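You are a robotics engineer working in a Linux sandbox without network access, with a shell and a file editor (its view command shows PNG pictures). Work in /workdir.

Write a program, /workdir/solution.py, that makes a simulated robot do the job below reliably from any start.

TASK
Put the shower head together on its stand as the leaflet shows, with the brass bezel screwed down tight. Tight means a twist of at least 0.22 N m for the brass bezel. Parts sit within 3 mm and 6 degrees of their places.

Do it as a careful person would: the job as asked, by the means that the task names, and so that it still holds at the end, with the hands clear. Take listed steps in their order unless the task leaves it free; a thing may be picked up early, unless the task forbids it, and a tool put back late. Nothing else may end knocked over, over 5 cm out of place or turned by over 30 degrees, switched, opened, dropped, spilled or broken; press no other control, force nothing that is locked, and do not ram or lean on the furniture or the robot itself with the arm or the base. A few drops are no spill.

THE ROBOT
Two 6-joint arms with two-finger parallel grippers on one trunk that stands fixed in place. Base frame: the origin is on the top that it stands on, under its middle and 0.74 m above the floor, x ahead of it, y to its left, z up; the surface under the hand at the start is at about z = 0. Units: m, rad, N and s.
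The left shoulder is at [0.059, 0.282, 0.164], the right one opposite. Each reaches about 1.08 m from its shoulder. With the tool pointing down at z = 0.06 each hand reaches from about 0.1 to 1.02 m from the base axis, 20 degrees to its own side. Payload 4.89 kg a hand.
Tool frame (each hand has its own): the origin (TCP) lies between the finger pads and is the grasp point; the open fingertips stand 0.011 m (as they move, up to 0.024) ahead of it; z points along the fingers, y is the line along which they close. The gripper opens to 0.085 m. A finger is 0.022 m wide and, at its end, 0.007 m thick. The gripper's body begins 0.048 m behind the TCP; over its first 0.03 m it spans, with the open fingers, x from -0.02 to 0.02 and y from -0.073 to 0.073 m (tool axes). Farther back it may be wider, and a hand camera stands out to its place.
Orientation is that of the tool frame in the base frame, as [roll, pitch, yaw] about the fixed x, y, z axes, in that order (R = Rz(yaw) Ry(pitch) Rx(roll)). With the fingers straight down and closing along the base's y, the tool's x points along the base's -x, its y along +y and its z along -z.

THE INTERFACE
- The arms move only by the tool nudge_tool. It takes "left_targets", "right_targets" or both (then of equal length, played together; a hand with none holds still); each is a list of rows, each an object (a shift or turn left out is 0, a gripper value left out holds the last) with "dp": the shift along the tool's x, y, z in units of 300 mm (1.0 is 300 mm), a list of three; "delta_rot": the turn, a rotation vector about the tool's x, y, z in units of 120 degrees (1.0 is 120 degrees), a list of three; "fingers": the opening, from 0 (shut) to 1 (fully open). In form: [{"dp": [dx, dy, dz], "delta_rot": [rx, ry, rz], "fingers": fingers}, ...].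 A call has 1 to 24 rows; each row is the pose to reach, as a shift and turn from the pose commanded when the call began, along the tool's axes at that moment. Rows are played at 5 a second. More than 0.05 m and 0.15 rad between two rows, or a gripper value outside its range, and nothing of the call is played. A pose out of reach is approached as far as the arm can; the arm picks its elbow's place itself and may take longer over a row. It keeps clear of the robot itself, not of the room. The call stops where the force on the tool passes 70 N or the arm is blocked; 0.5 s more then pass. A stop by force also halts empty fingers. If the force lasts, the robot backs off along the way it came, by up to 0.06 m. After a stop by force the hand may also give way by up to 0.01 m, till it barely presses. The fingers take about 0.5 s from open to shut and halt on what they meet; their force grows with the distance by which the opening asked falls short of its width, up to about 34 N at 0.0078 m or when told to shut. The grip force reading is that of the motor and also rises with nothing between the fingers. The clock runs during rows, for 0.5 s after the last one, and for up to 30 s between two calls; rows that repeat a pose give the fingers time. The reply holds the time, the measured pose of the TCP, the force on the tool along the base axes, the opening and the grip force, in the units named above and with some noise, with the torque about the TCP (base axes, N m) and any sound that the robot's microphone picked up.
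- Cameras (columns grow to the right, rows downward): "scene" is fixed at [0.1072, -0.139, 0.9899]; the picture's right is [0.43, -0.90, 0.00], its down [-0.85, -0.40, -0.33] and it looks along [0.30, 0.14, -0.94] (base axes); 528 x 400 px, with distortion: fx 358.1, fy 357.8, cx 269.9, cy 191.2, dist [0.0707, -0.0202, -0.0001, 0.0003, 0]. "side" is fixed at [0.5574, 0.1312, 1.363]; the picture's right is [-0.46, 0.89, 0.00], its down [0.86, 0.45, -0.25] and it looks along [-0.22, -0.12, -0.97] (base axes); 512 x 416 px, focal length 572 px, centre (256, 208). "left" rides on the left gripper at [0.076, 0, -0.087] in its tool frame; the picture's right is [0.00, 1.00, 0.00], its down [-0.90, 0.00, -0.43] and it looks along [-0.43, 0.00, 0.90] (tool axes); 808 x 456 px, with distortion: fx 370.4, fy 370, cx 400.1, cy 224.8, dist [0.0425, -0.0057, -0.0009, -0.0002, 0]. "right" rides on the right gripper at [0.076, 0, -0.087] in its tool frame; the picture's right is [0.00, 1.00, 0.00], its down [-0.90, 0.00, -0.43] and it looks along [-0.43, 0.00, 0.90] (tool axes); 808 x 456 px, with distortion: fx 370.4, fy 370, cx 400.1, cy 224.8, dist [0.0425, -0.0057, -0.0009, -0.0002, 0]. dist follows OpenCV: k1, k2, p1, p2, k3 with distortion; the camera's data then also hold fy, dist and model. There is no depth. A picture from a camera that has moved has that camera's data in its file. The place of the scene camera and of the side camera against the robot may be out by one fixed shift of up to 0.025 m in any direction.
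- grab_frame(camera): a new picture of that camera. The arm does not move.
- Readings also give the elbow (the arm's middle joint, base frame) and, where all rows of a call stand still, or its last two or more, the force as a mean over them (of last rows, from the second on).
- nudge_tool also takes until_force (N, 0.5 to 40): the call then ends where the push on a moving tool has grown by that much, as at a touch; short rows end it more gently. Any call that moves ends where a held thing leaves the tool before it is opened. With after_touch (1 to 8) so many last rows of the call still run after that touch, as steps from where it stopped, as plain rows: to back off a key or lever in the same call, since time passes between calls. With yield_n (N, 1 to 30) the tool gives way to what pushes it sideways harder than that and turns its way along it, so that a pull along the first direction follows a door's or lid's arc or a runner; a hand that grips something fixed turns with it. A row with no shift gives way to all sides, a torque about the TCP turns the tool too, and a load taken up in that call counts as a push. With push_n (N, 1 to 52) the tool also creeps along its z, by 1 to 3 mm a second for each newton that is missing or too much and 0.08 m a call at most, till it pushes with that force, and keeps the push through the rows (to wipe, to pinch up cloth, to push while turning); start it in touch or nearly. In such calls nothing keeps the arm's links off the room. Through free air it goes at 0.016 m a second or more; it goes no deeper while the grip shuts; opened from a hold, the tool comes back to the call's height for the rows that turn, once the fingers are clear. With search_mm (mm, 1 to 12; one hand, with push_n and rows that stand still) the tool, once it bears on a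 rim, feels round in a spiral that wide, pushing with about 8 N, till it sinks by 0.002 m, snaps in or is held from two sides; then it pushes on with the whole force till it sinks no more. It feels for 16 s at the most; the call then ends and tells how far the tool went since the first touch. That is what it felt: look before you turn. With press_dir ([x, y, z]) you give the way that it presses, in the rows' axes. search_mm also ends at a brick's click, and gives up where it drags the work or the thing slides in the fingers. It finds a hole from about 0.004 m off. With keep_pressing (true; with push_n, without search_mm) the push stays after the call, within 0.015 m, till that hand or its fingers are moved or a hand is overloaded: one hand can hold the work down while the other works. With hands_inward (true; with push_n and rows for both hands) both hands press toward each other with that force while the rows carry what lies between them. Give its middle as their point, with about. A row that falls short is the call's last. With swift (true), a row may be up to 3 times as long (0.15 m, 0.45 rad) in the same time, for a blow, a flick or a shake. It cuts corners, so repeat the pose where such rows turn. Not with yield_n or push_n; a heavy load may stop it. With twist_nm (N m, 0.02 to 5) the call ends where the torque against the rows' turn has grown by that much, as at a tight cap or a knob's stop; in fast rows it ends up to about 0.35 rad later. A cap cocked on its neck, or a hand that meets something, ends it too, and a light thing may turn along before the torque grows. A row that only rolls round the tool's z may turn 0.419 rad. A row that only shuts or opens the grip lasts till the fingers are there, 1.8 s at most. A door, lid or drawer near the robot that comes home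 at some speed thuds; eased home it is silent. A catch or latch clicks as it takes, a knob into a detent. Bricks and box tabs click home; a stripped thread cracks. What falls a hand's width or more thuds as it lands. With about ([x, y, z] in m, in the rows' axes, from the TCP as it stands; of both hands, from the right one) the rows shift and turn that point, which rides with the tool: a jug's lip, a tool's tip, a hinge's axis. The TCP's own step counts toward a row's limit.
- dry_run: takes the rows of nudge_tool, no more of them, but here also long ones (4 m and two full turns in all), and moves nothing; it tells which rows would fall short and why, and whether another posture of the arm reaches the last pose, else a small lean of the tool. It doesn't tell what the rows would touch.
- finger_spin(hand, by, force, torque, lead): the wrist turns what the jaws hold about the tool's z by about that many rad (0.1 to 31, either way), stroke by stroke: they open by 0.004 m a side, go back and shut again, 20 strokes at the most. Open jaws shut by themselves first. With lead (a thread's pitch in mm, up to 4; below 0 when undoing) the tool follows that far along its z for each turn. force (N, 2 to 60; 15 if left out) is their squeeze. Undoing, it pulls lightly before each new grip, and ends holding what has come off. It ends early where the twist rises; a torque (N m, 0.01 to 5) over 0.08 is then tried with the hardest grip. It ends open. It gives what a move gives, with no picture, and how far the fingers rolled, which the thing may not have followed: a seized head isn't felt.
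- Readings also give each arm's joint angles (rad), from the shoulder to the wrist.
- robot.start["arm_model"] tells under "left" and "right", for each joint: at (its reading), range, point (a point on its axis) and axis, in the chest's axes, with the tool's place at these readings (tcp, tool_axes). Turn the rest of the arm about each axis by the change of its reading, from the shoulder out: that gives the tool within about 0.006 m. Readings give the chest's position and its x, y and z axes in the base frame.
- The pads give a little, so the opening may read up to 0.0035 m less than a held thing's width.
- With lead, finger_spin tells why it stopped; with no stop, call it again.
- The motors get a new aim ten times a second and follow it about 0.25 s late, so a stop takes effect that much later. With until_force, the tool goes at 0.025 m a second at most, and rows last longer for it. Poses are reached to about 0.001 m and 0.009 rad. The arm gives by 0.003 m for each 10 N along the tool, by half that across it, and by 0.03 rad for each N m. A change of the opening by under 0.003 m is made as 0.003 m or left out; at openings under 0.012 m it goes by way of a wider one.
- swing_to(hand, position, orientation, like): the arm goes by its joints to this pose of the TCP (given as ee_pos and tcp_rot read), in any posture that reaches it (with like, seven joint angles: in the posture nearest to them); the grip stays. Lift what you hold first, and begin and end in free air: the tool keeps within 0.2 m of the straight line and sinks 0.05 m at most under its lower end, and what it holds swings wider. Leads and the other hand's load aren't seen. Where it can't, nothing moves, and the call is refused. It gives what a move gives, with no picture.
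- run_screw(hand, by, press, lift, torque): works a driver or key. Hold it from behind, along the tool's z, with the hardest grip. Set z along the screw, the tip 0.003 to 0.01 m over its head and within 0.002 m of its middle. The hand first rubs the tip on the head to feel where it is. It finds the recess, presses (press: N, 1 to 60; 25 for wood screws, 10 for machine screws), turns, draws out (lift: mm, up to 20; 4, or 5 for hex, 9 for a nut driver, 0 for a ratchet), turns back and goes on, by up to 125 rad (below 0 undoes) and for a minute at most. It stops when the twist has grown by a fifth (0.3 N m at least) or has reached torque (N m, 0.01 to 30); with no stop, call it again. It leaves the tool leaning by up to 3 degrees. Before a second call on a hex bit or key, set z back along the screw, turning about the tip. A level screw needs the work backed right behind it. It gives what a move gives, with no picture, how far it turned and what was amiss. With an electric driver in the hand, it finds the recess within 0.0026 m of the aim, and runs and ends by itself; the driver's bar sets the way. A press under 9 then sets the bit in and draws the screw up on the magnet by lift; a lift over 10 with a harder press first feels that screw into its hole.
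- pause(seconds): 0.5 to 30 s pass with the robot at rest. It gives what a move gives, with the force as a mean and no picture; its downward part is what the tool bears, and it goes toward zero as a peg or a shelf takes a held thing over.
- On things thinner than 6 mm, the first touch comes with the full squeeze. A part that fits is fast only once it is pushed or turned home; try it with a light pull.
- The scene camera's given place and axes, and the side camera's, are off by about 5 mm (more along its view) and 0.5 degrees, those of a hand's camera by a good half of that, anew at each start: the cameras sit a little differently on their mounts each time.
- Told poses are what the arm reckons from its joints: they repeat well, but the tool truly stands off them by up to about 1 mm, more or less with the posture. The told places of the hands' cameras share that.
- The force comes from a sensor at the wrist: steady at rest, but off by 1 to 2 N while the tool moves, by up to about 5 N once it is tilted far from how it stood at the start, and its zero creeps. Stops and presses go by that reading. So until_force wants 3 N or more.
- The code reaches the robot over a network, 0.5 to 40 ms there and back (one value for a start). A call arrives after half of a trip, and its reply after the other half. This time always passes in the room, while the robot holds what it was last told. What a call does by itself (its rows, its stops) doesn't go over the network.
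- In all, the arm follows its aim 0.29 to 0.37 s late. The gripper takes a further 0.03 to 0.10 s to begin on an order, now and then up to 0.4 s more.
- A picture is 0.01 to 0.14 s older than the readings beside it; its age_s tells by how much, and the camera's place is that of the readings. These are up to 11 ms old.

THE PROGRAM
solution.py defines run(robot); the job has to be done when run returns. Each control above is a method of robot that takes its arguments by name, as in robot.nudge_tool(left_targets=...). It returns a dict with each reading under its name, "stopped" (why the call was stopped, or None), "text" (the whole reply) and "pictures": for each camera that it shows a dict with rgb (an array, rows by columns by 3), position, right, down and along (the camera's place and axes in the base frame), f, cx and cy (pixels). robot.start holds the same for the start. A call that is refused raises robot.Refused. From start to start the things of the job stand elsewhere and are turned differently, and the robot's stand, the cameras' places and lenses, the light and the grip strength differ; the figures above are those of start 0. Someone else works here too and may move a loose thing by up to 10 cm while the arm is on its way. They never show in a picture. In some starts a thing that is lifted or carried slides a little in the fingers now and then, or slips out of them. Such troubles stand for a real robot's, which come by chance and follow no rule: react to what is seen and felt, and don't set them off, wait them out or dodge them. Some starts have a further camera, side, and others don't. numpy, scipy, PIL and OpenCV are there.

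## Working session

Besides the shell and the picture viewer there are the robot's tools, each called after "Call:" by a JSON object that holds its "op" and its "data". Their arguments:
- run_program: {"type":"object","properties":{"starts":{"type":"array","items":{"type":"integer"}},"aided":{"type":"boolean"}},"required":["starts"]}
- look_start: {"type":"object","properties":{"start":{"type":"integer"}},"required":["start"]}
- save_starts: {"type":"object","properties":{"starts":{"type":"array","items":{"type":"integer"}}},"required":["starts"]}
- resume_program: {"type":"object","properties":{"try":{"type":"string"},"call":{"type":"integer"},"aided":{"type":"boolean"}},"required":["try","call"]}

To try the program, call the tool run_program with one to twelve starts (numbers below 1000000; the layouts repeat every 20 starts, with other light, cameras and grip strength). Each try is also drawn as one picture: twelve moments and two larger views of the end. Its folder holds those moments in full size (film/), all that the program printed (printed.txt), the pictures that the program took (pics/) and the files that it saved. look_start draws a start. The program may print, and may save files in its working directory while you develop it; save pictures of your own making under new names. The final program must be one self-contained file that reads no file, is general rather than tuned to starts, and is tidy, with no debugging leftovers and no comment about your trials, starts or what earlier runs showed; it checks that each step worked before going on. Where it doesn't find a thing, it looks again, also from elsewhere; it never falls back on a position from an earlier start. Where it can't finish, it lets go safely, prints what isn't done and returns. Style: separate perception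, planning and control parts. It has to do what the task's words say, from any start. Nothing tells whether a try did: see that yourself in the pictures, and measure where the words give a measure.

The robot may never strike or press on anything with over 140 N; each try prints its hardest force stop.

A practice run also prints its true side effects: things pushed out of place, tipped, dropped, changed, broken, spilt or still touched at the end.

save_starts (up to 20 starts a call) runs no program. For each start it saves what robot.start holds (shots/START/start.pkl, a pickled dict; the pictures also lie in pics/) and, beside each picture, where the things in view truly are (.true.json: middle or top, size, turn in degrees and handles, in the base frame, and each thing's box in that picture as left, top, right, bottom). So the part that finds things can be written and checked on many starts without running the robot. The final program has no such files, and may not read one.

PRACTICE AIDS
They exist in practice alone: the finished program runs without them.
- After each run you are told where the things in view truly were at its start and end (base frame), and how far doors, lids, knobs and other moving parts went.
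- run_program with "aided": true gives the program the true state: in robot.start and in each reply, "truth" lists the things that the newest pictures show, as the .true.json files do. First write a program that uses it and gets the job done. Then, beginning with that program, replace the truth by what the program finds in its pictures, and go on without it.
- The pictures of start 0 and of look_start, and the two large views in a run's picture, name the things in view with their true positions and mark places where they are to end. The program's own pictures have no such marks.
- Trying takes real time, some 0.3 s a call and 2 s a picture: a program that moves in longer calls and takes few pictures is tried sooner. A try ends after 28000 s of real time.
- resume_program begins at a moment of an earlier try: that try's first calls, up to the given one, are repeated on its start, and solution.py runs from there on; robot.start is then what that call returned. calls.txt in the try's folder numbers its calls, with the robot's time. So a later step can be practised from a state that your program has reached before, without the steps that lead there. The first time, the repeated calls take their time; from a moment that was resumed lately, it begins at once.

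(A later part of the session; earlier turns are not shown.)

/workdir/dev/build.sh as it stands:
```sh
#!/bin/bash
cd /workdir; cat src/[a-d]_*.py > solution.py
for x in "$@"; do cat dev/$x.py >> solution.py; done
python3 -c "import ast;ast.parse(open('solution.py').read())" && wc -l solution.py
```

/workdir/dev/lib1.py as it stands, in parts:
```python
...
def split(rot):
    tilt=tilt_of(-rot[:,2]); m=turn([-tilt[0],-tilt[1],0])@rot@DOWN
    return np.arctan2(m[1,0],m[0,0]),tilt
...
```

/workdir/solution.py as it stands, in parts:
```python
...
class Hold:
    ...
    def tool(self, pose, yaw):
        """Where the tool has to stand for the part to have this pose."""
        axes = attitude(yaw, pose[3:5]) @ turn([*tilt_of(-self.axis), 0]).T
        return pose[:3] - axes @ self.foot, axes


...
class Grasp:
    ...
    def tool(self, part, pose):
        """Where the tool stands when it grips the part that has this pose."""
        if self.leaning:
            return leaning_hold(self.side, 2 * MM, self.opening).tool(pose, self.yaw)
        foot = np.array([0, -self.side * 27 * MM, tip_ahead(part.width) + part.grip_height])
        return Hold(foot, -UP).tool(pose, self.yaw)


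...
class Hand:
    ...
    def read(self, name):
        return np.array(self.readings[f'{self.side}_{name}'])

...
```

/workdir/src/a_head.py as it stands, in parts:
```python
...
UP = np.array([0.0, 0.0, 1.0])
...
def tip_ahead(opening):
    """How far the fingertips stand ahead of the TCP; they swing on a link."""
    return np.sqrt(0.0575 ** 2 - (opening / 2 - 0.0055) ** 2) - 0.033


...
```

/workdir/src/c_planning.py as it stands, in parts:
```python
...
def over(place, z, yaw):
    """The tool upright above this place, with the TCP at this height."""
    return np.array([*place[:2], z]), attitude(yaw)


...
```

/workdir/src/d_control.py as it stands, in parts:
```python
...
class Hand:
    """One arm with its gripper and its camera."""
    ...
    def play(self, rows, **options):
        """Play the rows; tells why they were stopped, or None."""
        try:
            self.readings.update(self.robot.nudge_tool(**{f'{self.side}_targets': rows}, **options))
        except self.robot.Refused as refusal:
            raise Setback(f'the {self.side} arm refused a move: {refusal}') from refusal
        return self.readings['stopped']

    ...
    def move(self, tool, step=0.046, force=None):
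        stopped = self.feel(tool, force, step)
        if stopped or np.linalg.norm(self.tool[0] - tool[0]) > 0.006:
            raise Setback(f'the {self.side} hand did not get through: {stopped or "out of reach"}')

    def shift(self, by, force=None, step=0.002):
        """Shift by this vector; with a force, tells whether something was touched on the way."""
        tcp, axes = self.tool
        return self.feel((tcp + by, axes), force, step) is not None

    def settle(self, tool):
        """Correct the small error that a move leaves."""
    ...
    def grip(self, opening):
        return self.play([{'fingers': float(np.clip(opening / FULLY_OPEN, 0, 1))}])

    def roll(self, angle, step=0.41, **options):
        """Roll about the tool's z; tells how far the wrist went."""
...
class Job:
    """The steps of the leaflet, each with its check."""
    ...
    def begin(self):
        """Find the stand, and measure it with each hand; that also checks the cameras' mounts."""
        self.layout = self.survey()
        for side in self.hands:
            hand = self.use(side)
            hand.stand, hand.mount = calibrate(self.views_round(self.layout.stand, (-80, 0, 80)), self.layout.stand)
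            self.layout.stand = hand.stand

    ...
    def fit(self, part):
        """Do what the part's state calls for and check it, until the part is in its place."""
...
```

```bash
cd /workdir; cat > dev/x11.py <<'E'

def run(robot):
    import time
    np.set_printoptions(precision=2, suppress=True, linewidth=220)
    H = Hand(robot, 'right'); t0 = time.time()
    def show(tag):
        T = {t['name'][:4]: t for t in H.readings.get('truth') or []}
        print(tag, '%.1f' % H.readings['clock'], 'yaw %.1f' % np.degrees(H.yaw), 'Tz', H.twist, 'w %.1f' % (H.opening * 1e3), [(k, T[k]['centre'], T[k]['tilt'], T[k]['yaw']) for k in ('seal', 'bras') if k in T], 'real %.0f' % (time.time() - t0), flush=True)
    show('start')
    H.roll(0.6, step=0.025, twist_nm=0.25); show('S')
    for _ in range(6):
        H.roll(np.radians(2.5)); show('T')
    H.grip(0.069); show('g')
    H.shift(0.035 * UP, step=0.01); H.readings.update(robot.grab_frame(camera='right')); show('end')
    print([t for t in H.readings['truth'] if t['name'][:4] in ('seal', 'bras')])
E
dev/build.sh x11
```

```text
1258 solution.py
```

Call:
{"op": "resume_program", "data": {"try": "050_start226", "call": 202, "aided": true}}

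```text
start 226: the program ran to its end; ended at 334 s after 10 calls; force stops 0; side effects: none; picture: runs/051_start226/film.png
truly, at the start (base frame, m): filter screen middle [0.234, 0.138, 0.019], turned 143.0 degrees; swirl insert middle [0.509, -0.002, 0.018], turned -170.0 degrees; nozzle plate middle [0.356, 0.202, 0.018], turned -118.0 degrees; sealing ring middle [0.315, -0.19, 0.021], turned -90.0 degrees; brass bezel middle [0.432, -0.152, 0.018], turned 165.0 degrees; shower head leaflet middle [0.666, 0.031, 0.133], turned -90.0 degrees; shower head shell middle [0.335, 0.015, 0.062], turned -90.0 degrees; shower head board middle [0.37, 0.015, 0.011], turned -90.0 degrees
truly, at the end (base frame, m): filter screen middle [0.335, 0.015, 0.105], turned 143.0 degrees; swirl insert middle [0.335, 0.015, 0.108], turned -169.0 degrees; nozzle plate middle [0.335, 0.015, 0.118], turned -119.0 degrees; sealing ring middle [0.334, 0.015, 0.03], turned -80.0 degrees; brass bezel middle [0.335, 0.015, 0.113], turned 162.0 degrees; shower head shell middle [0.335, 0.015, 0.062], turned -90.0 degrees; shower head board middle [0.37, 0.015, 0.011], turned -90.0 degrees; shower head leaflet middle [0.666, 0.031, 0.133], turned -90.0 degrees
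start 322.8 yaw -50.7 Tz 0.06 w 59.5 [('seal', [0.336, 0.016, 0.104], 0, -93.0), ('bras', [0.335, 0.015, 0.113], 0, 171.0)] real 0
S 325.5 yaw -60.5 Tz -0.19 w 59.5 [('seal', [0.334, 0.015, 0.03], 0, -80.0), ('bras', [0.335, 0.015, 0.113], 0, 163.0)] real 15
T 326.4 yaw -61.9 Tz 0.33 w 59.5 [('seal', [0.334, 0.015, 0.03], 0, -80.0), ('bras', [0.335, 0.015, 0.113], 0, 163.0)] real 19
T 327.3 yaw -64.4 Tz 0.29 w 59.5 [('seal', [0.334, 0.015, 0.03], 0, -80.0), ('bras', [0.335, 0.015, 0.113], 0, 163.0)] real 24
T 328.2 yaw -67.1 Tz 0.23 w 59.2 [('seal', [0.334, 0.015, 0.03], 0, -80.0), ('bras', [0.335, 0.015, 0.113], 0, 163.0)] real 28
T 329.1 yaw -69.6 Tz 0.15 w 59.2 [('seal', [0.334, 0.015, 0.03], 0, -80.0), ('bras', [0.335, 0.015, 0.113], 0, 163.0)] real 33
T 330.1 yaw -72.3 Tz 0.09 w 58.8 [('seal', [0.334, 0.015, 0.03], 0, -80.0), ('bras', [0.335, 0.015, 0.113], 0, 163.0)] real 38
T 331.0 yaw -74.1 Tz 0.44 w 58.3 [('seal', [0.334, 0.015, 0.03], 0, -80.0), ('bras', [0.335, 0.015, 0.113], 0, 162.0)] real 43
g 332.1 yaw -74.9 Tz 0.01 w 69.1 [('seal', [0.334, 0.015, 0.03], 0, -80.0), ('bras', [0.335, 0.015, 0.113], 0, 162.0)] real 47
end 333.6 yaw -74.9 Tz 0.0 w 69.1 [('seal', [0.334, 0.015, 0.03], 0, -80.0), ('bras', [0.335, 0.015, 0.113], 0, 162.0)] real 49
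[{'name': 'sealing ring', 'centre': [0.334, 0.015, 0.03], 'size': [0.059, 0.059, 0.004], 'yaw': -80.0, 'tilt': 0, 'foot_top_z': [0.028, 0.032]}, {'name': 'brass bezel', 'centre': [0.335, 0.015, 0.113], 'size': [0.06, 0.06, 0.015], 'yaw': 162.0, 'tilt': 0, 'foot_top_z': [0.106, 0.121]}]
```

```bash
cd /workdir; cat > dev/x11.py <<'E'

def run(robot):
    import time
    np.set_printoptions(precision=2, suppress=True, linewidth=220)
    H = Hand(robot, 'right'); t0 = time.time()
    def show(tag):
        T = {t['name'][:4]: t for t in H.readings.get('truth') or []}
        print(tag, '%.1f' % H.readings['clock'], 'yaw %.1f' % np.degrees(H.yaw), 'z %.1f' % (H.tool[0][2] * 1e3), H.read('wrist_force'), 'Tz', H.twist, 'w %.1f' % (H.opening * 1e3), [(T[k]['centre'], T[k]['tilt'], T[k]['yaw']) for k in ('seal', 'bras') if k in T], 'real %.0f' % (time.time() - t0), flush=True)
    show('start')
    exec(VARIANT)
    H.grip(0.069); show('g')
E
cat > dev/var.sh <<'E'
#!/bin/bash
cd /workdir; dev/build.sh x11 >/dev/null; python3 - "$1" >> solution.py <<'P'
import sys; print('VARIANT =', repr(sys.argv[1].replace('\\n','\n')))
P
E
chmod +x dev/var.sh; dev/var.sh "for _ in range(12):\n H.roll(np.radians(1.2)); show('T')\n if H.twist>0.35: break"
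```

```text
(no output)
```

Call:
{"op": "resume_program", "data": {"try": "050_start226", "call": 202, "aided": true}}

```text
start 226: the program ran to its end; ended at 335 s after 13 calls; force stops 0; side effects: none; picture: runs/052_start226/film.png
truly, at the start (base frame, m): filter screen middle [0.234, 0.138, 0.019], turned 143.0 degrees; swirl insert middle [0.509, -0.002, 0.018], turned -170.0 degrees; nozzle plate middle [0.356, 0.202, 0.018], turned -118.0 degrees; sealing ring middle [0.315, -0.19, 0.021], turned -90.0 degrees; brass bezel middle [0.432, -0.152, 0.018], turned 165.0 degrees; shower head leaflet middle [0.666, 0.031, 0.133], turned -90.0 degrees; shower head shell middle [0.335, 0.015, 0.062], turned -90.0 degrees; shower head board middle [0.37, 0.015, 0.011], turned -90.0 degrees
truly, at the end (base frame, m): nozzle plate middle [0.335, 0.015, 0.118], turned -119.0 degrees; sealing ring middle [0.336, 0.016, 0.104], turned -93.0 degrees; brass bezel middle [0.335, 0.015, 0.113], turned 163.0 degrees; shower head shell middle [0.335, 0.015, 0.062], turned -90.0 degrees; shower head board middle [0.37, 0.015, 0.011], turned -90.0 degrees; shower head leaflet middle [0.666, 0.031, 0.133], turned -90.0 degrees
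start 322.8 yaw -50.7 z 130.0 [-1.9  3.1  0.1] Tz 0.06 w 59.5 [([0.336, 0.016, 0.104], 0, -93.0), ([0.335, 0.015, 0.113], 0, 171.0)] real 0
T 323.7 yaw -51.9 z 130.0 [-1.8  3.   0.5] Tz 0.01 w 59.5 [([0.336, 0.016, 0.104], 0, -93.0), ([0.335, 0.015, 0.113], 0, 169.0)] real 4
T 324.6 yaw -52.6 z 130.0 [-3.2  1.8 -0.1] Tz 0.04 w 59.5 [([0.336, 0.016, 0.104], 0, -93.0), ([0.335, 0.015, 0.113], 0, 169.0)] real 9
T 325.5 yaw -54.2 z 130.0 [-4.2  1.3  2. ] Tz 0.14 w 59.5 [([0.336, 0.016, 0.104], 0, -93.0), ([0.335, 0.015, 0.113], 0, 167.0)] real 14
T 326.4 yaw -55.2 z 130.0 [-2.4  2.1  0.6] Tz 0.19 w 59.5 [([0.336, 0.016, 0.104], 0, -93.0), ([0.335, 0.015, 0.113], 0, 166.0)] real 19
T 327.4 yaw -56.1 z 129.9 [-3.   2.1  1.7] Tz 0.23 w 59.5 [([0.336, 0.016, 0.104], 0, -93.0), ([0.335, 0.015, 0.113], 0, 165.0)] real 25
T 328.3 yaw -57.3 z 129.9 [-2.9  2.   0.1] Tz 0.24 w 59.5 [([0.336, 0.016, 0.104], 0, -93.0), ([0.335, 0.015, 0.113], 0, 164.0)] real 31
T 329.2 yaw -58.6 z 129.9 [-2.5  1.3  0. ] Tz 0.32 w 59.5 [([0.336, 0.016, 0.104], 0, -93.0), ([0.335, 0.015, 0.113], 0, 164.0)] real 37
T 330.1 yaw -59.6 z 130.0 [-2.9 -1.9  0.6] Tz 0.33 w 59.5 [([0.336, 0.016, 0.104], 0, -93.0), ([0.335, 0.015, 0.113], 0, 163.0)] real 43
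T 331.1 yaw -60.8 z 130.0 [-1.3 -1.   0.1] Tz 0.34 w 59.5 [([0.336, 0.016, 0.104], 0, -93.0), ([0.335, 0.015, 0.113], 0, 163.0)] real 49
T 332.0 yaw -61.9 z 130.0 [-1.1 -2.9  0.7] Tz 0.3 w 59.5 [([0.336, 0.016, 0.104], 0, -93.0), ([0.335, 0.015, 0.113], 0, 163.0)] real 53
T 332.9 yaw -62.9 z 130.0 [-2.4 -1.8  0.1] Tz 0.29 w 59.5 [([0.336, 0.016, 0.104], 0, -93.0), ([0.335, 0.015, 0.113], 0, 163.0)] real 59
T 333.8 yaw -64.4 z 130.0 [ 0.  -0.5  0.3] Tz 0.28 w 59.5 [([0.336, 0.016, 0.104], 0, -93.0), ([0.335, 0.015, 0.113], 0, 163.0)] real 66
g 334.9 yaw -64.9 z 129.9 [ 0.3 -0.3  0.3] Tz 0.01 w 69.1 [([0.336, 0.016, 0.104], 0, -93.0), ([0.335, 0.015, 0.113], 0, 163.0)] real 69
```

```bash
cd /workdir; cat > dev/x12.py <<'E'

class Blown(Exception): pass
def run(robot):
    import time, traceback, sys
    np.set_printoptions(precision=2, suppress=True, linewidth=220)
    job = Job(robot); t0 = time.time()
    try:
        job.begin(); del job.left_to_do[:2]
        while job.left_to_do: job.fit(job.left_to_do[0]); job.left_to_do.pop(0)
    except Setback as s:
        print('EVT setup failed', s); return
    H = job.hand; rng = np.random.default_rng(int(abs(H.stand[0] * 1e8)) % 100000); state = {'ring': True}
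    def T(k): return next((t for t in H.readings.get('truth') or [] if t['name'][:4] == k), None)
    H.readings.update(robot.grab_frame(camera=H.side)); home = np.array(T('bras')['centre'])
    def check(tag):
        ring, bez = T('seal'), T('bras')
        if state['ring'] and ring and ring['centre'][2] < 0.09: state['ring'] = False; print('EVT RINGFELL', tag, 'w %.1f' % (H.opening * 1e3), flush=True)
        if 'stops so far' in H.readings['text'] or (bez and np.linalg.norm(bez['centre'] - home) > 0.008): print('EVT BLOWN', tag, 'w %.1f' % (H.opening * 1e3), [l for l in H.readings['text'].split('\n') if 'stops so far' in l]); raise Blown
    print('EVT begin', T('seal'), 'real %.0f' % (time.time() - t0))
    try:
        for i in range(40):
            if time.time() - t0 > 2400: break
            name, tip, squeeze = VARIANTS[rng.integers(len(VARIANTS))]
            def regrip(tag):
                pose = over(H.stand, tip + tip_ahead(0.059), rng.uniform(-1, 1)); H.move(pose); H.settle(pose); H.grip(0.059 - squeeze); check(name + ' ' + tag)
            H.grip(0.069); regrip('grip-tight'); y0 = T('bras')['yaw']
            for _ in range(3):
                H.roll(-np.radians(24), step=0.1); check(name + ' undo')
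                if (T('bras')['yaw'] - y0) % 360 > 12: break
            H.grip(0.069); check(name + ' open-loose'); y1 = T('bras')['yaw']; regrip('grip-loose'); w = H.opening; c0 = H.readings['clock']
            for _ in range(3):
                H.roll(0.6, step=0.025, twist_nm=0.25); check(name + ' S')
                if H.readings['stopped']: break
            y2 = T('bras')['yaw']; tw = []
            for _ in range(4):
                H.roll(np.radians(2.5)); check(name + ' T'); tw.append(H.twist)
                if H.twist > 0.35: break
            ts = []
            for _ in range(4):
                H.play([{}] * 3); check(name + ' linger'); ts.append(H.read('wrist_torque'))
            w2 = H.opening; H.grip(0.069); check(name + ' open')
            print('CYC', i, name, 'yaws', y0, y1, y2, T('bras')['yaw'], 'w %.1f %.1f' % (w * 1e3, w2 * 1e3), 'T', tw, 'linger', np.mean(ts, 0)[2].round(2), 'sd', np.std(ts, 0), 'ring', T('seal') and T('seal')['centre'], 'real %.0f' % (time.time() - t0), flush=True)
    except Blown: pass
    except Exception: traceback.print_exc(file=sys.stdout)
    print('\n' * 3000)
VARIANTS = [('base', 0.1115, 0.004), ('high', 0.116, 0.004), ('hard', 0.110, 0.008)]
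E
dev/build.sh x12
```

```text
1289 solution.py
```

Call:
{"op": "run_program", "data": {"starts": [120,121,122,123,124,125,126,127,128,129,130,131], "aided": true}}

```text
start 120: the program ran to its end; ended at 647 s after 457 calls; force stops 0; side effects: none; picture: runs/053_start120/film.png
truly, at the start (base frame, m): filter screen middle [0.386, 0.235, 0.019], turned 125.0 degrees; swirl insert middle [0.469, 0.013, 0.018], turned -111.0 degrees; nozzle plate middle [0.386, 0.151, 0.018], turned 136.0 degrees; sealing ring middle [0.315, -0.24, 0.021], turned -90.0 degrees; brass bezel middle [0.459, -0.13, 0.018], turned -89.0 degrees; shower head leaflet middle [0.657, -0.076, 0.133], turned -95.0 degrees
truly, at the end (base frame, m): filter screen middle [0.387, 0.235, 0.019], turned 125.0 degrees; swirl insert middle [0.469, 0.013, 0.018], turned -111.0 degrees; nozzle plate middle [0.335, -0.035, 0.119], turned 132.0 degrees; sealing ring middle [0.335, -0.035, 0.104], turned -100.0 degrees; brass bezel middle [0.335, -0.036, 0.113], turned -66.0 degrees; shower head shell middle [0.335, -0.036, 0.062], turned -89.0 degrees; shower head board middle [0.37, -0.035, 0.011], turned -90.0 degrees; shower head leaflet middle [0.657, -0.076, 0.133], turned -95.0 degrees

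start 121: the program ran to its end; ended at 645 s after 438 calls; force stops 0; side effects: none; picture: runs/053_start121/film.png
truly, at the start (base frame, m): filter screen middle [0.222, 0.153, 0.019], turned 153.0 degrees; swirl insert middle [0.474, -0.098, 0.018], turned 103.0 degrees; nozzle plate middle [0.499, 0.096, 0.018], turned -142.0 degrees; sealing ring middle [0.315, -0.19, 0.021], turned -90.0 degrees; brass bezel middle [0.483, -0.192, 0.018], turned 136.0 degrees; shower head leaflet middle [0.668, 0.014, 0.133], turned -92.0 degrees; shower head shell middle [0.335, 0.015, 0.062], turned -90.0 degrees; shower head board middle [0.37, 0.015, 0.011], turned -90.0 degrees
truly, at the end (base frame, m): filter screen middle [0.222, 0.153, 0.019], turned 153.0 degrees; swirl insert middle [0.474, -0.098, 0.018], turned 103.0 degrees; nozzle plate middle [0.335, 0.015, 0.118], turned -143.0 degrees; sealing ring middle [0.334, 0.015, 0.104], turned -98.0 degrees; brass bezel middle [0.335, 0.015, 0.113], turned 130.0 degrees; shower head shell middle [0.335, 0.015, 0.062], turned -90.0 degrees; shower head board middle [0.37, 0.015, 0.011], turned -90.0 degrees; shower head leaflet middle [0.668, 0.014, 0.133], turned -92.0 degrees

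start 122: the program ran to its end; ended at 672 s after 462 calls; force stops 0; side effects: none; picture: runs/053_start122/film.png
truly, at the start (base frame, m): filter screen middle [0.273, 0.098, 0.019], turned -88.0 degrees; swirl insert middle [0.376, -0.158, 0.018], turned 45.0 degrees; nozzle plate middle [0.493, -0.002, 0.018], turned 51.0 degrees; sealing ring middle [0.315, -0.24, 0.021], turned -90.0 degrees; brass bezel middle [0.44, -0.25, 0.018], turned -90.0 degrees; shower head leaflet middle [0.657, -0.054, 0.133], turned -87.0 degrees; shower head shell middle [0.335, -0.035, 0.062], turned -90.0 degrees; shower head board middle [0.37, -0.035, 0.011], turned -90.0 degrees
truly, at the end (base frame, m): filter screen middle [0.274, 0.098, 0.019], turned -88.0 degrees; swirl insert middle [0.376, -0.158, 0.018], turned 45.0 degrees; nozzle plate middle [0.336, -0.035, 0.118], turned 50.0 degrees; sealing ring middle [0.335, -0.036, 0.104], turned -96.0 degrees; brass bezel middle [0.335, -0.036, 0.113], turned -91.0 degrees; shower head shell middle [0.335, -0.036, 0.062], turned -90.0 degrees; shower head board middle [0.37, -0.035, 0.011], turned -90.0 degrees; shower head leaflet middle [0.657, -0.054, 0.133], turned -87.0 degrees

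start 123: the program ran to its end; ended at 692 s after 471 calls; force stops 0; side effects: none; picture: runs/053_start123/film.png
truly, at the start (base frame, m): filter screen middle [0.177, 0.182, 0.019], turned 45.0 degrees; swirl insert middle [0.436, -0.001, 0.018], turned 161.0 degrees; nozzle plate middle [0.395, 0.173, 0.018], turned -61.0 degrees; sealing ring middle [0.265, -0.19, 0.021], turned -90.0 degrees; brass bezel middle [0.372, -0.132, 0.018], turned 155.0 degrees; shower head leaflet middle [0.621, -0.026, 0.133], turned -89.0 degrees; shower head board middle [0.32, 0.015, 0.011], turned -90.0 degrees; shower head shell middle [0.285, 0.015, 0.062], turned -90.0 degrees
truly, at the end (base frame, m): filter screen middle [0.177, 0.182, 0.019], turned 45.0 degrees; swirl insert middle [0.436, -0.001, 0.018], turned 161.0 degrees; nozzle plate middle [0.284, 0.015, 0.118], turned -60.0 degrees; sealing ring middle [0.285, 0.015, 0.104], turned -89.0 degrees; brass bezel middle [0.284, 0.015, 0.113], turned 151.0 degrees; shower head shell middle [0.284, 0.015, 0.062], turned -90.0 degrees; shower head board middle [0.32, 0.015, 0.011], turned -90.0 degrees; shower head leaflet middle [0.621, -0.026, 0.133], turned -89.0 degrees

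start 124: the program ran to its end; ended at 739 s after 540 calls; force stops 0; side effects: none; picture: runs/053_start124/film.png
truly, at the start (base frame, m): filter screen middle [0.268, 0.19, 0.019], turned 76.0 degrees; swirl insert middle [0.496, -0.047, 0.018], turned 43.0 degrees; nozzle plate middle [0.406, 0.207, 0.018], turned -21.0 degrees; sealing ring middle [0.315, -0.19, 0.021], turned -90.0 degrees; brass bezel middle [0.49, -0.159, 0.018], turned 122.0 degrees; shower head leaflet middle [0.657, -0.024, 0.133], turned -91.0 degrees; shower head shell middle [0.335, 0.015, 0.062], turned -90.0 degrees; shower head board middle [0.37, 0.015, 0.011], turned -90.0 degrees
truly, at the end (base frame, m): filter screen middle [0.269, 0.19, 0.019], turned 76.0 degrees; swirl insert middle [0.497, -0.047, 0.018], turned 43.0 degrees; nozzle plate middle [0.335, 0.015, 0.118], turned -21.0 degrees; sealing ring middle [0.331, -0.01, 0.099], turned -112.0 degrees; brass bezel middle [0.335, 0.015, 0.113], turned 90.0 degrees; shower head shell middle [0.335, 0.015, 0.062], turned -90.0 degrees; shower head board middle [0.371, 0.015, 0.011], turned -90.0 degrees; shower head leaflet middle [0.657, -0.024, 0.133], turned -91.0 degrees

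start 125: the program ran to its end; ended at 717 s after 491 calls; force stops 0; side effects: none; picture: runs/053_start125/film.png
truly, at the start (base frame, m): filter screen middle [0.264, 0.188, 0.019], turned -32.0 degrees; swirl insert middle [0.494, 0.076, 0.018], turned -18.0 degrees; nozzle plate middle [0.404, 0.175, 0.018], turned 171.0 degrees; sealing ring middle [0.315, -0.24, 0.021], turned -90.0 degrees; brass bezel middle [0.41, -0.249, 0.018], turned 99.0 degrees; shower head leaflet middle [0.657, -0.046, 0.133], turned -92.0 degrees; shower head shell middle [0.335, -0.035, 0.062], turned -90.0 degrees; shower head board middle [0.37, -0.035, 0.011], turned -90.0 degrees
truly, at the end (base frame, m): filter screen middle [0.265, 0.188, 0.019], turned -32.0 degrees; swirl insert middle [0.495, 0.076, 0.018], turned -18.0 degrees; nozzle plate middle [0.335, -0.037, 0.118], turned 166.0 degrees; sealing ring middle [0.338, -0.033, 0.077], turned -76.0 degrees; brass bezel middle [0.335, -0.036, 0.113], turned 91.0 degrees; shower head shell middle [0.335, -0.036, 0.062], turned -90.0 degrees; shower head board middle [0.37, -0.035, 0.011], turned -90.0 degrees; shower head leaflet middle [0.657, -0.046, 0.133], turned -92.0 degrees

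start 126: the program ran to its end; ended at 734 s after 497 calls; force stops 0; side effects: none; picture: runs/053_start126/film.png
truly, at the start (base frame, m): filter screen middle [0.234, 0.138, 0.019], turned 143.0 degrees; swirl insert middle [0.509, -0.002, 0.018], turned -170.0 degrees; nozzle plate middle [0.356, 0.202, 0.018], turned -118.0 degrees; sealing ring middle [0.315, -0.19, 0.021], turned -90.0 degrees; brass bezel middle [0.432, -0.152, 0.018], turned 165.0 degrees; shower head leaflet middle [0.666, 0.031, 0.133], turned -90.0 degrees; shower head shell middle [0.335, 0.015, 0.062], turned -90.0 degrees; shower head board middle [0.37, 0.015, 0.011], turned -90.0 degrees
truly, at the end (base frame, m): filter screen middle [0.234, 0.139, 0.019], turned 143.0 degrees; swirl insert middle [0.509, -0.001, 0.018], turned -170.0 degrees; nozzle plate middle [0.334, 0.016, 0.118], turned -119.0 degrees; sealing ring middle [0.334, 0.016, 0.104], turned -91.0 degrees; brass bezel middle [0.335, 0.016, 0.113], turned 161.0 degrees; shower head shell middle [0.335, 0.016, 0.062], turned -90.0 degrees; shower head board middle [0.37, 0.016, 0.011], turned -90.0 degrees; shower head leaflet middle [0.666, 0.031, 0.133], turned -90.0 degrees

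start 127: the program ran to its end; ended at 613 s after 454 calls; force stops 0; side effects: sh seal is still touched; sh bezel is still touched; picture: runs/053_start127/film.png
truly, at the start (base frame, m): filter screen middle [0.226, 0.061, 0.019], turned -77.0 degrees; swirl insert middle [0.494, 0.018, 0.018], turned 27.0 degrees; nozzle plate middle [0.346, 0.148, 0.018], turned 150.0 degrees; sealing ring middle [0.315, -0.19, 0.021], turned -90.0 degrees; brass bezel middle [0.467, -0.127, 0.018], turned -97.0 degrees; shower head leaflet middle [0.65, -0.093, 0.133], turned -91.0 degrees; shower head shell middle [0.335, 0.015, 0.062], turned -90.0 degrees; shower head board middle [0.37, 0.015, 0.011], turned -90.0 degrees
truly, at the end (base frame, m): filter screen middle [0.225, 0.06, 0.019], turned -79.0 degrees; swirl insert middle [0.495, 0.018, 0.018], turned 27.0 degrees; nozzle plate middle [0.325, 0.016, 0.119], turned 169.0 degrees; sealing ring middle [0.322, 0.02, 0.108], turned -70.0 degrees; brass bezel middle [0.327, 0.015, 0.113], turned -79.0 degrees; shower head shell middle [0.327, 0.015, 0.062], turned -79.0 degrees; shower head board middle [0.371, 0.015, 0.011], turned -90.0 degrees; shower head leaflet middle [0.65, -0.093, 0.133], turned -91.0 degrees

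start 128: the program ran to its end; ended at 836 s after 561 calls; force stops 0; side effects: none; picture: runs/053_start128/film.png
truly, at the start (base frame, m): filter screen middle [0.252, -0.149, 0.019], turned 33.0 degrees; swirl insert middle [0.453, -0.065, 0.018], turned 154.0 degrees; nozzle plate middle [0.485, 0.035, 0.018], turned -178.0 degrees; sealing ring middle [0.315, -0.24, 0.021], turned -90.0 degrees; brass bezel middle [0.444, -0.227, 0.018], turned 14.0 degrees; shower head leaflet middle [0.636, 0.001, 0.133], turned -90.0 degrees; shower head board middle [0.37, -0.035, 0.011], turned -90.0 degrees; shower head shell middle [0.335, -0.035, 0.062], turned -90.0 degrees
truly, at the end (base frame, m): filter screen middle [0.252, -0.149, 0.019], turned 33.0 degrees; swirl insert middle [0.453, -0.065, 0.018], turned 154.0 degrees; nozzle plate middle [0.335, -0.035, 0.118], turned -176.0 degrees; sealing ring middle [0.335, -0.036, 0.104], turned -92.0 degrees; brass bezel middle [0.335, -0.036, 0.113], turned 8.0 degrees; shower head shell middle [0.335, -0.036, 0.062], turned -90.0 degrees; shower head board middle [0.37, -0.035, 0.011], turned -90.0 degrees; shower head leaflet middle [0.636, 0.001, 0.133], turned -90.0 degrees

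start 129: the program ran to its end; ended at 638 s after 420 calls; force stops 0; side effects: none; picture: runs/053_start129/film.png
truly, at the start (base frame, m): filter screen middle [0.242, 0.027, 0.019], turned -16.0 degrees; swirl insert middle [0.452, -0.047, 0.018], turned 53.0 degrees; nozzle plate middle [0.471, -0.243, 0.018], turned -137.0 degrees; sealing ring middle [0.315, -0.29, 0.021], turned -90.0 degrees; brass bezel middle [0.35, -0.21, 0.018], turned 179.0 degrees; shower head leaflet middle [0.661, -0.005, 0.133], turned -87.0 degrees; shower head shell middle [0.335, -0.085, 0.062], turned -90.0 degrees; shower head board middle [0.37, -0.085, 0.011], turned -90.0 degrees
truly, at the end (base frame, m): filter screen middle [0.242, 0.028, 0.019], turned -16.0 degrees; swirl insert middle [0.452, -0.047, 0.018], turned 53.0 degrees; nozzle plate middle [0.335, -0.084, 0.118], turned -138.0 degrees; sealing ring middle [0.335, -0.084, 0.104], turned -91.0 degrees; brass bezel middle [0.335, -0.085, 0.113], turned 179.0 degrees; shower head shell middle [0.335, -0.085, 0.062], turned -90.0 degrees; shower head board middle [0.37, -0.085, 0.011], turned -90.0 degrees; shower head leaflet middle [0.661, -0.005, 0.133], turned -87.0 degrees

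start 130: the program ran to its end; ended at 675 s after 490 calls; force stops 0; side effects: none; picture: runs/053_start130/film.png
truly, at the start (base frame, m): filter screen middle [0.259, 0.234, 0.019], turned 100.0 degrees; swirl insert middle [0.392, -0.136, 0.018], turned -96.0 degrees; nozzle plate middle [0.405, 0.208, 0.018], turned -64.0 degrees; sealing ring middle [0.265, -0.14, 0.021], turned -90.0 degrees; brass bezel middle [0.448, 0.021, 0.018], turned -14.0 degrees; shower head leaflet middle [0.604, 0.082, 0.133], turned -90.0 degrees; shower head board middle [0.32, 0.065, 0.011], turned -90.0 degrees; shower head shell middle [0.285, 0.065, 0.062], turned -90.0 degrees
truly, at the end (base frame, m): filter screen middle [0.259, 0.235, 0.019], turned 100.0 degrees; swirl insert middle [0.392, -0.135, 0.018], turned -96.0 degrees; nozzle plate middle [0.285, 0.065, 0.118], turned -62.0 degrees; sealing ring middle [0.284, 0.066, 0.104], turned -91.0 degrees; brass bezel middle [0.284, 0.065, 0.113], turned -22.0 degrees; shower head shell middle [0.284, 0.065, 0.062], turned -91.0 degrees; shower head board middle [0.32, 0.066, 0.011], turned -90.0 degrees; shower head leaflet middle [0.604, 0.082, 0.133], turned -90.0 degrees

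start 131: the program ran to its end; ended at 739 s after 505 calls; force stops 0; side effects: none; picture: runs/053_start131/film.png
truly, at the start (base frame, m): filter screen middle [0.121, -0.03, 0.019], turned 146.0 degrees; swirl insert middle [0.356, -0.22, 0.018], turned 18.0 degrees; nozzle plate middle [0.289, 0.121, 0.018], turned -168.0 degrees; sealing ring middle [0.215, -0.29, 0.021], turned -90.0 degrees; brass bezel middle [0.34, -0.3, 0.018], turned -90.0 degrees; shower head leaflet middle [0.553, -0.064, 0.133], turned -85.0 degrees
truly, at the end (base frame, m): filter screen middle [0.121, -0.029, 0.019], turned 146.0 degrees; swirl insert middle [0.356, -0.22, 0.018], turned 18.0 degrees; nozzle plate middle [0.235, -0.085, 0.118], turned -169.0 degrees; sealing ring middle [0.234, -0.085, 0.104], turned -90.0 degrees; brass bezel middle [0.234, -0.085, 0.113], turned -94.0 degrees; shower head shell middle [0.234, -0.085, 0.062], turned -90.0 degrees; shower head board middle [0.27, -0.085, 0.011], turned -90.0 degrees; shower head leaflet middle [0.553, -0.064, 0.133], turned -85.0 degrees
```

```bash
cd /workdir; for r in runs/053_*; do echo "== $r $(grep -c CYC $r/printed.txt)"; grep -E 'EVT (RING|BLOWN|setup)|Error|Setback' $r/printed.txt | cut -c1-200; done; for s in 124 125 127; do echo == $s; grep -B2 -A1 -E 'EVT (RING|BLOWN)' runs/053_start$s/printed.txt | cut -c1-220; done; grep CYC runs/053_start124/printed.txt | cut -c1-200
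```

```text
== runs/053_start120 17
    raise Setback(f'the {self.side} hand did not get through: {stopped or "out of reach"}')
<run_path>.Setback: the right hand did not get through: out of reach
== runs/053_start121 17
== runs/053_start122 17
== runs/053_start123 17
== runs/053_start124 19
== runs/053_start125 18
EVT RINGFELL base grip-tight w 59.6
== runs/053_start126 16
== runs/053_start127 13
EVT BLOWN hard undo w 61.6 []
== runs/053_start128 14
== runs/053_start129 16
== runs/053_start130 18
== runs/053_start131 17
== 124
== 125
EVT begin {'name': 'sealing ring', 'centre': [0.339, -0.032, 0.077], 'size': [0.059, 0.059, 0.004], 'yaw': -76.0, 'tilt': 47, 'foot_top_z': [0.051, 0.102]} real 495
EVT RINGFELL base grip-tight w 59.6
CYC 0 base yaws 97.0 121.0 99.0 97.0 w 59.6 59.6 T [0.44] linger -0.07 sd [0.29 0.02 0.15] ring [0.339, -0.032, 0.077] real 585
== 127
CYC 11 base yaws -89.0 -89.0 -89.0 -89.0 w 59.7 58.5 T [0.31, 0.09, 0.14, 0.26] linger 0.26 sd [0.04 0.04 0.03] ring [0.329, 0.019, 0.11] real 2142
CYC 12 high yaws -89.0 -89.0 -89.0 -89.0 w 59.3 59.3 T [0.32, 0.27, 0.24, 0.18] linger 0.01 sd [0.04 0.02 0.04] ring [0.329, 0.019, 0.11] real 2306
EVT BLOWN hard undo w 61.6 []

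CYC 0 high yaws 119.0 117.0 116.0 111.0 w 59.2 59.5 T [0.35, 0.27, 0.3, 0.18] linger 0.02 sd [0.02 0.01 0.07] ring [0.338, -0.003, 0.1] real 605
CYC 1 hard yaws 110.0 109.0 108.0 105.0 w 58.9 58.2 T [1.03] linger 0.18 sd [0.07 0.09 0.4 ] ring [0.337, -0.005, 0.099] real 696
CYC 2 base yaws 104.0 103.0 102.0 100.0 w 59.2 58.2 T [0.4] linger 0.26 sd [0.02 0.03 0.08] ring [0.336, -0.006, 0.099] real 777
CYC 3 high yaws 100.0 99.0 98.0 96.0 w 58.9 54.7 T [0.03, 0.02, 0.03, 0.04] linger 0.04 sd [0.01 0.03 0.01] ring [0.335, -0.007, 0.1] real 848
CYC 4 high yaws 95.0 94.0 94.0 93.0 w 51.5 55.7 T [0.03, 0.04, 0.04, 0.03] linger 0.03 sd [0.02 0.01 0.  ] ring [0.334, -0.008, 0.099] real 951
CYC 5 high yaws 93.0 93.0 92.0 92.0 w 58.9 59.2 T [0.47] linger 0.24 sd [0.08 0.04 0.11] ring [0.334, -0.008, 0.099] real 1032
CYC 6 hard yaws 92.0 92.0 92.0 92.0 w 59.2 58.2 T [0.2, 0.56] linger 0.13 sd [0.28 0.12 0.17] ring [0.334, -0.009, 0.099] real 1144
CYC 7 hard yaws 91.0 92.0 91.0 91.0 w 59.2 58.2 T [0.82] linger 0.4 sd [0.43 0.14 0.07] ring [0.333, -0.009, 0.099] real 1258
CYC 8 high yaws 91.0 91.0 91.0 90.0 w 58.9 58.9 T [0.63] linger 0.37 sd [0.15 0.15 0.12] ring [0.332, -0.01, 0.099] real 1326
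CYC 9 hard yaws 90.0 90.0 90.0 90.0 w 59.5 59.5 T [0.85] linger 0.39 sd [0.28 0.11 0.28] ring [0.332, -0.01, 0.099] real 1441
CYC 10 base yaws 90.0 90.0 90.0 90.0 w 59.2 58.9 T [0.55] linger 0.33 sd [0.15 0.17 0.05] ring [0.332, -0.01, 0.099] real 1548
CYC 11 high yaws 90.0 90.0 90.0 90.0 w 52.8 55.0 T [0.06, 0.03, 0.06, 0.03] linger 0.04 sd [0.02 0.03 0.01] ring [0.332, -0.01, 0.099] real 1623
CYC 12 base yaws 90.0 90.0 90.0 90.0 w 59.2 58.9 T [0.58] linger 0.33 sd [0.12 0.07 0.09] ring [0.332, -0.01, 0.099] real 1731
CYC 13 high yaws 90.0 90.0 90.0 90.0 w 59.2 58.9 T [0.57] linger 0.35 sd [0.08 0.2  0.04] ring [0.331, -0.01, 0.099] real 1829
CYC 14 high yaws 90.0 90.0 90.0 90.0 w 59.5 58.9 T [0.55] linger 0.35 sd [0.11 0.03 0.1 ] ring [0.331, -0.01, 0.099] real 1947
CYC 15 high yaws 90.0 90.0 90.0 90.0 w 54.7 54.7 T [0.03, 0.03, 0.03, 0.03] linger 0.03 sd [0.02 0.01 0.  ] ring [0.331, -0.01, 0.099] real 2145
CYC 16 hard yaws 90.0 90.0 90.0 90.0 w 59.5 59.5 T [0.8] linger 0.47 sd [0.38 0.14 0.19] ring [0.331, -0.01, 0.099] real 2257
CYC 17 base yaws 90.0 90.0 90.0 90.0 w 58.2 58.9 T [0.62] linger 0.34 sd [0.25 0.03 0.13] ring [0.331, -0.01, 0.099] real 2364
CYC 18 base yaws 90.0 90.0 90.0 90.0 w 59.5 58.9 T [0.56] linger 0.33 sd [0.2  0.08 0.09] ring [0.331, -0.01, 0.099] real 2472
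```

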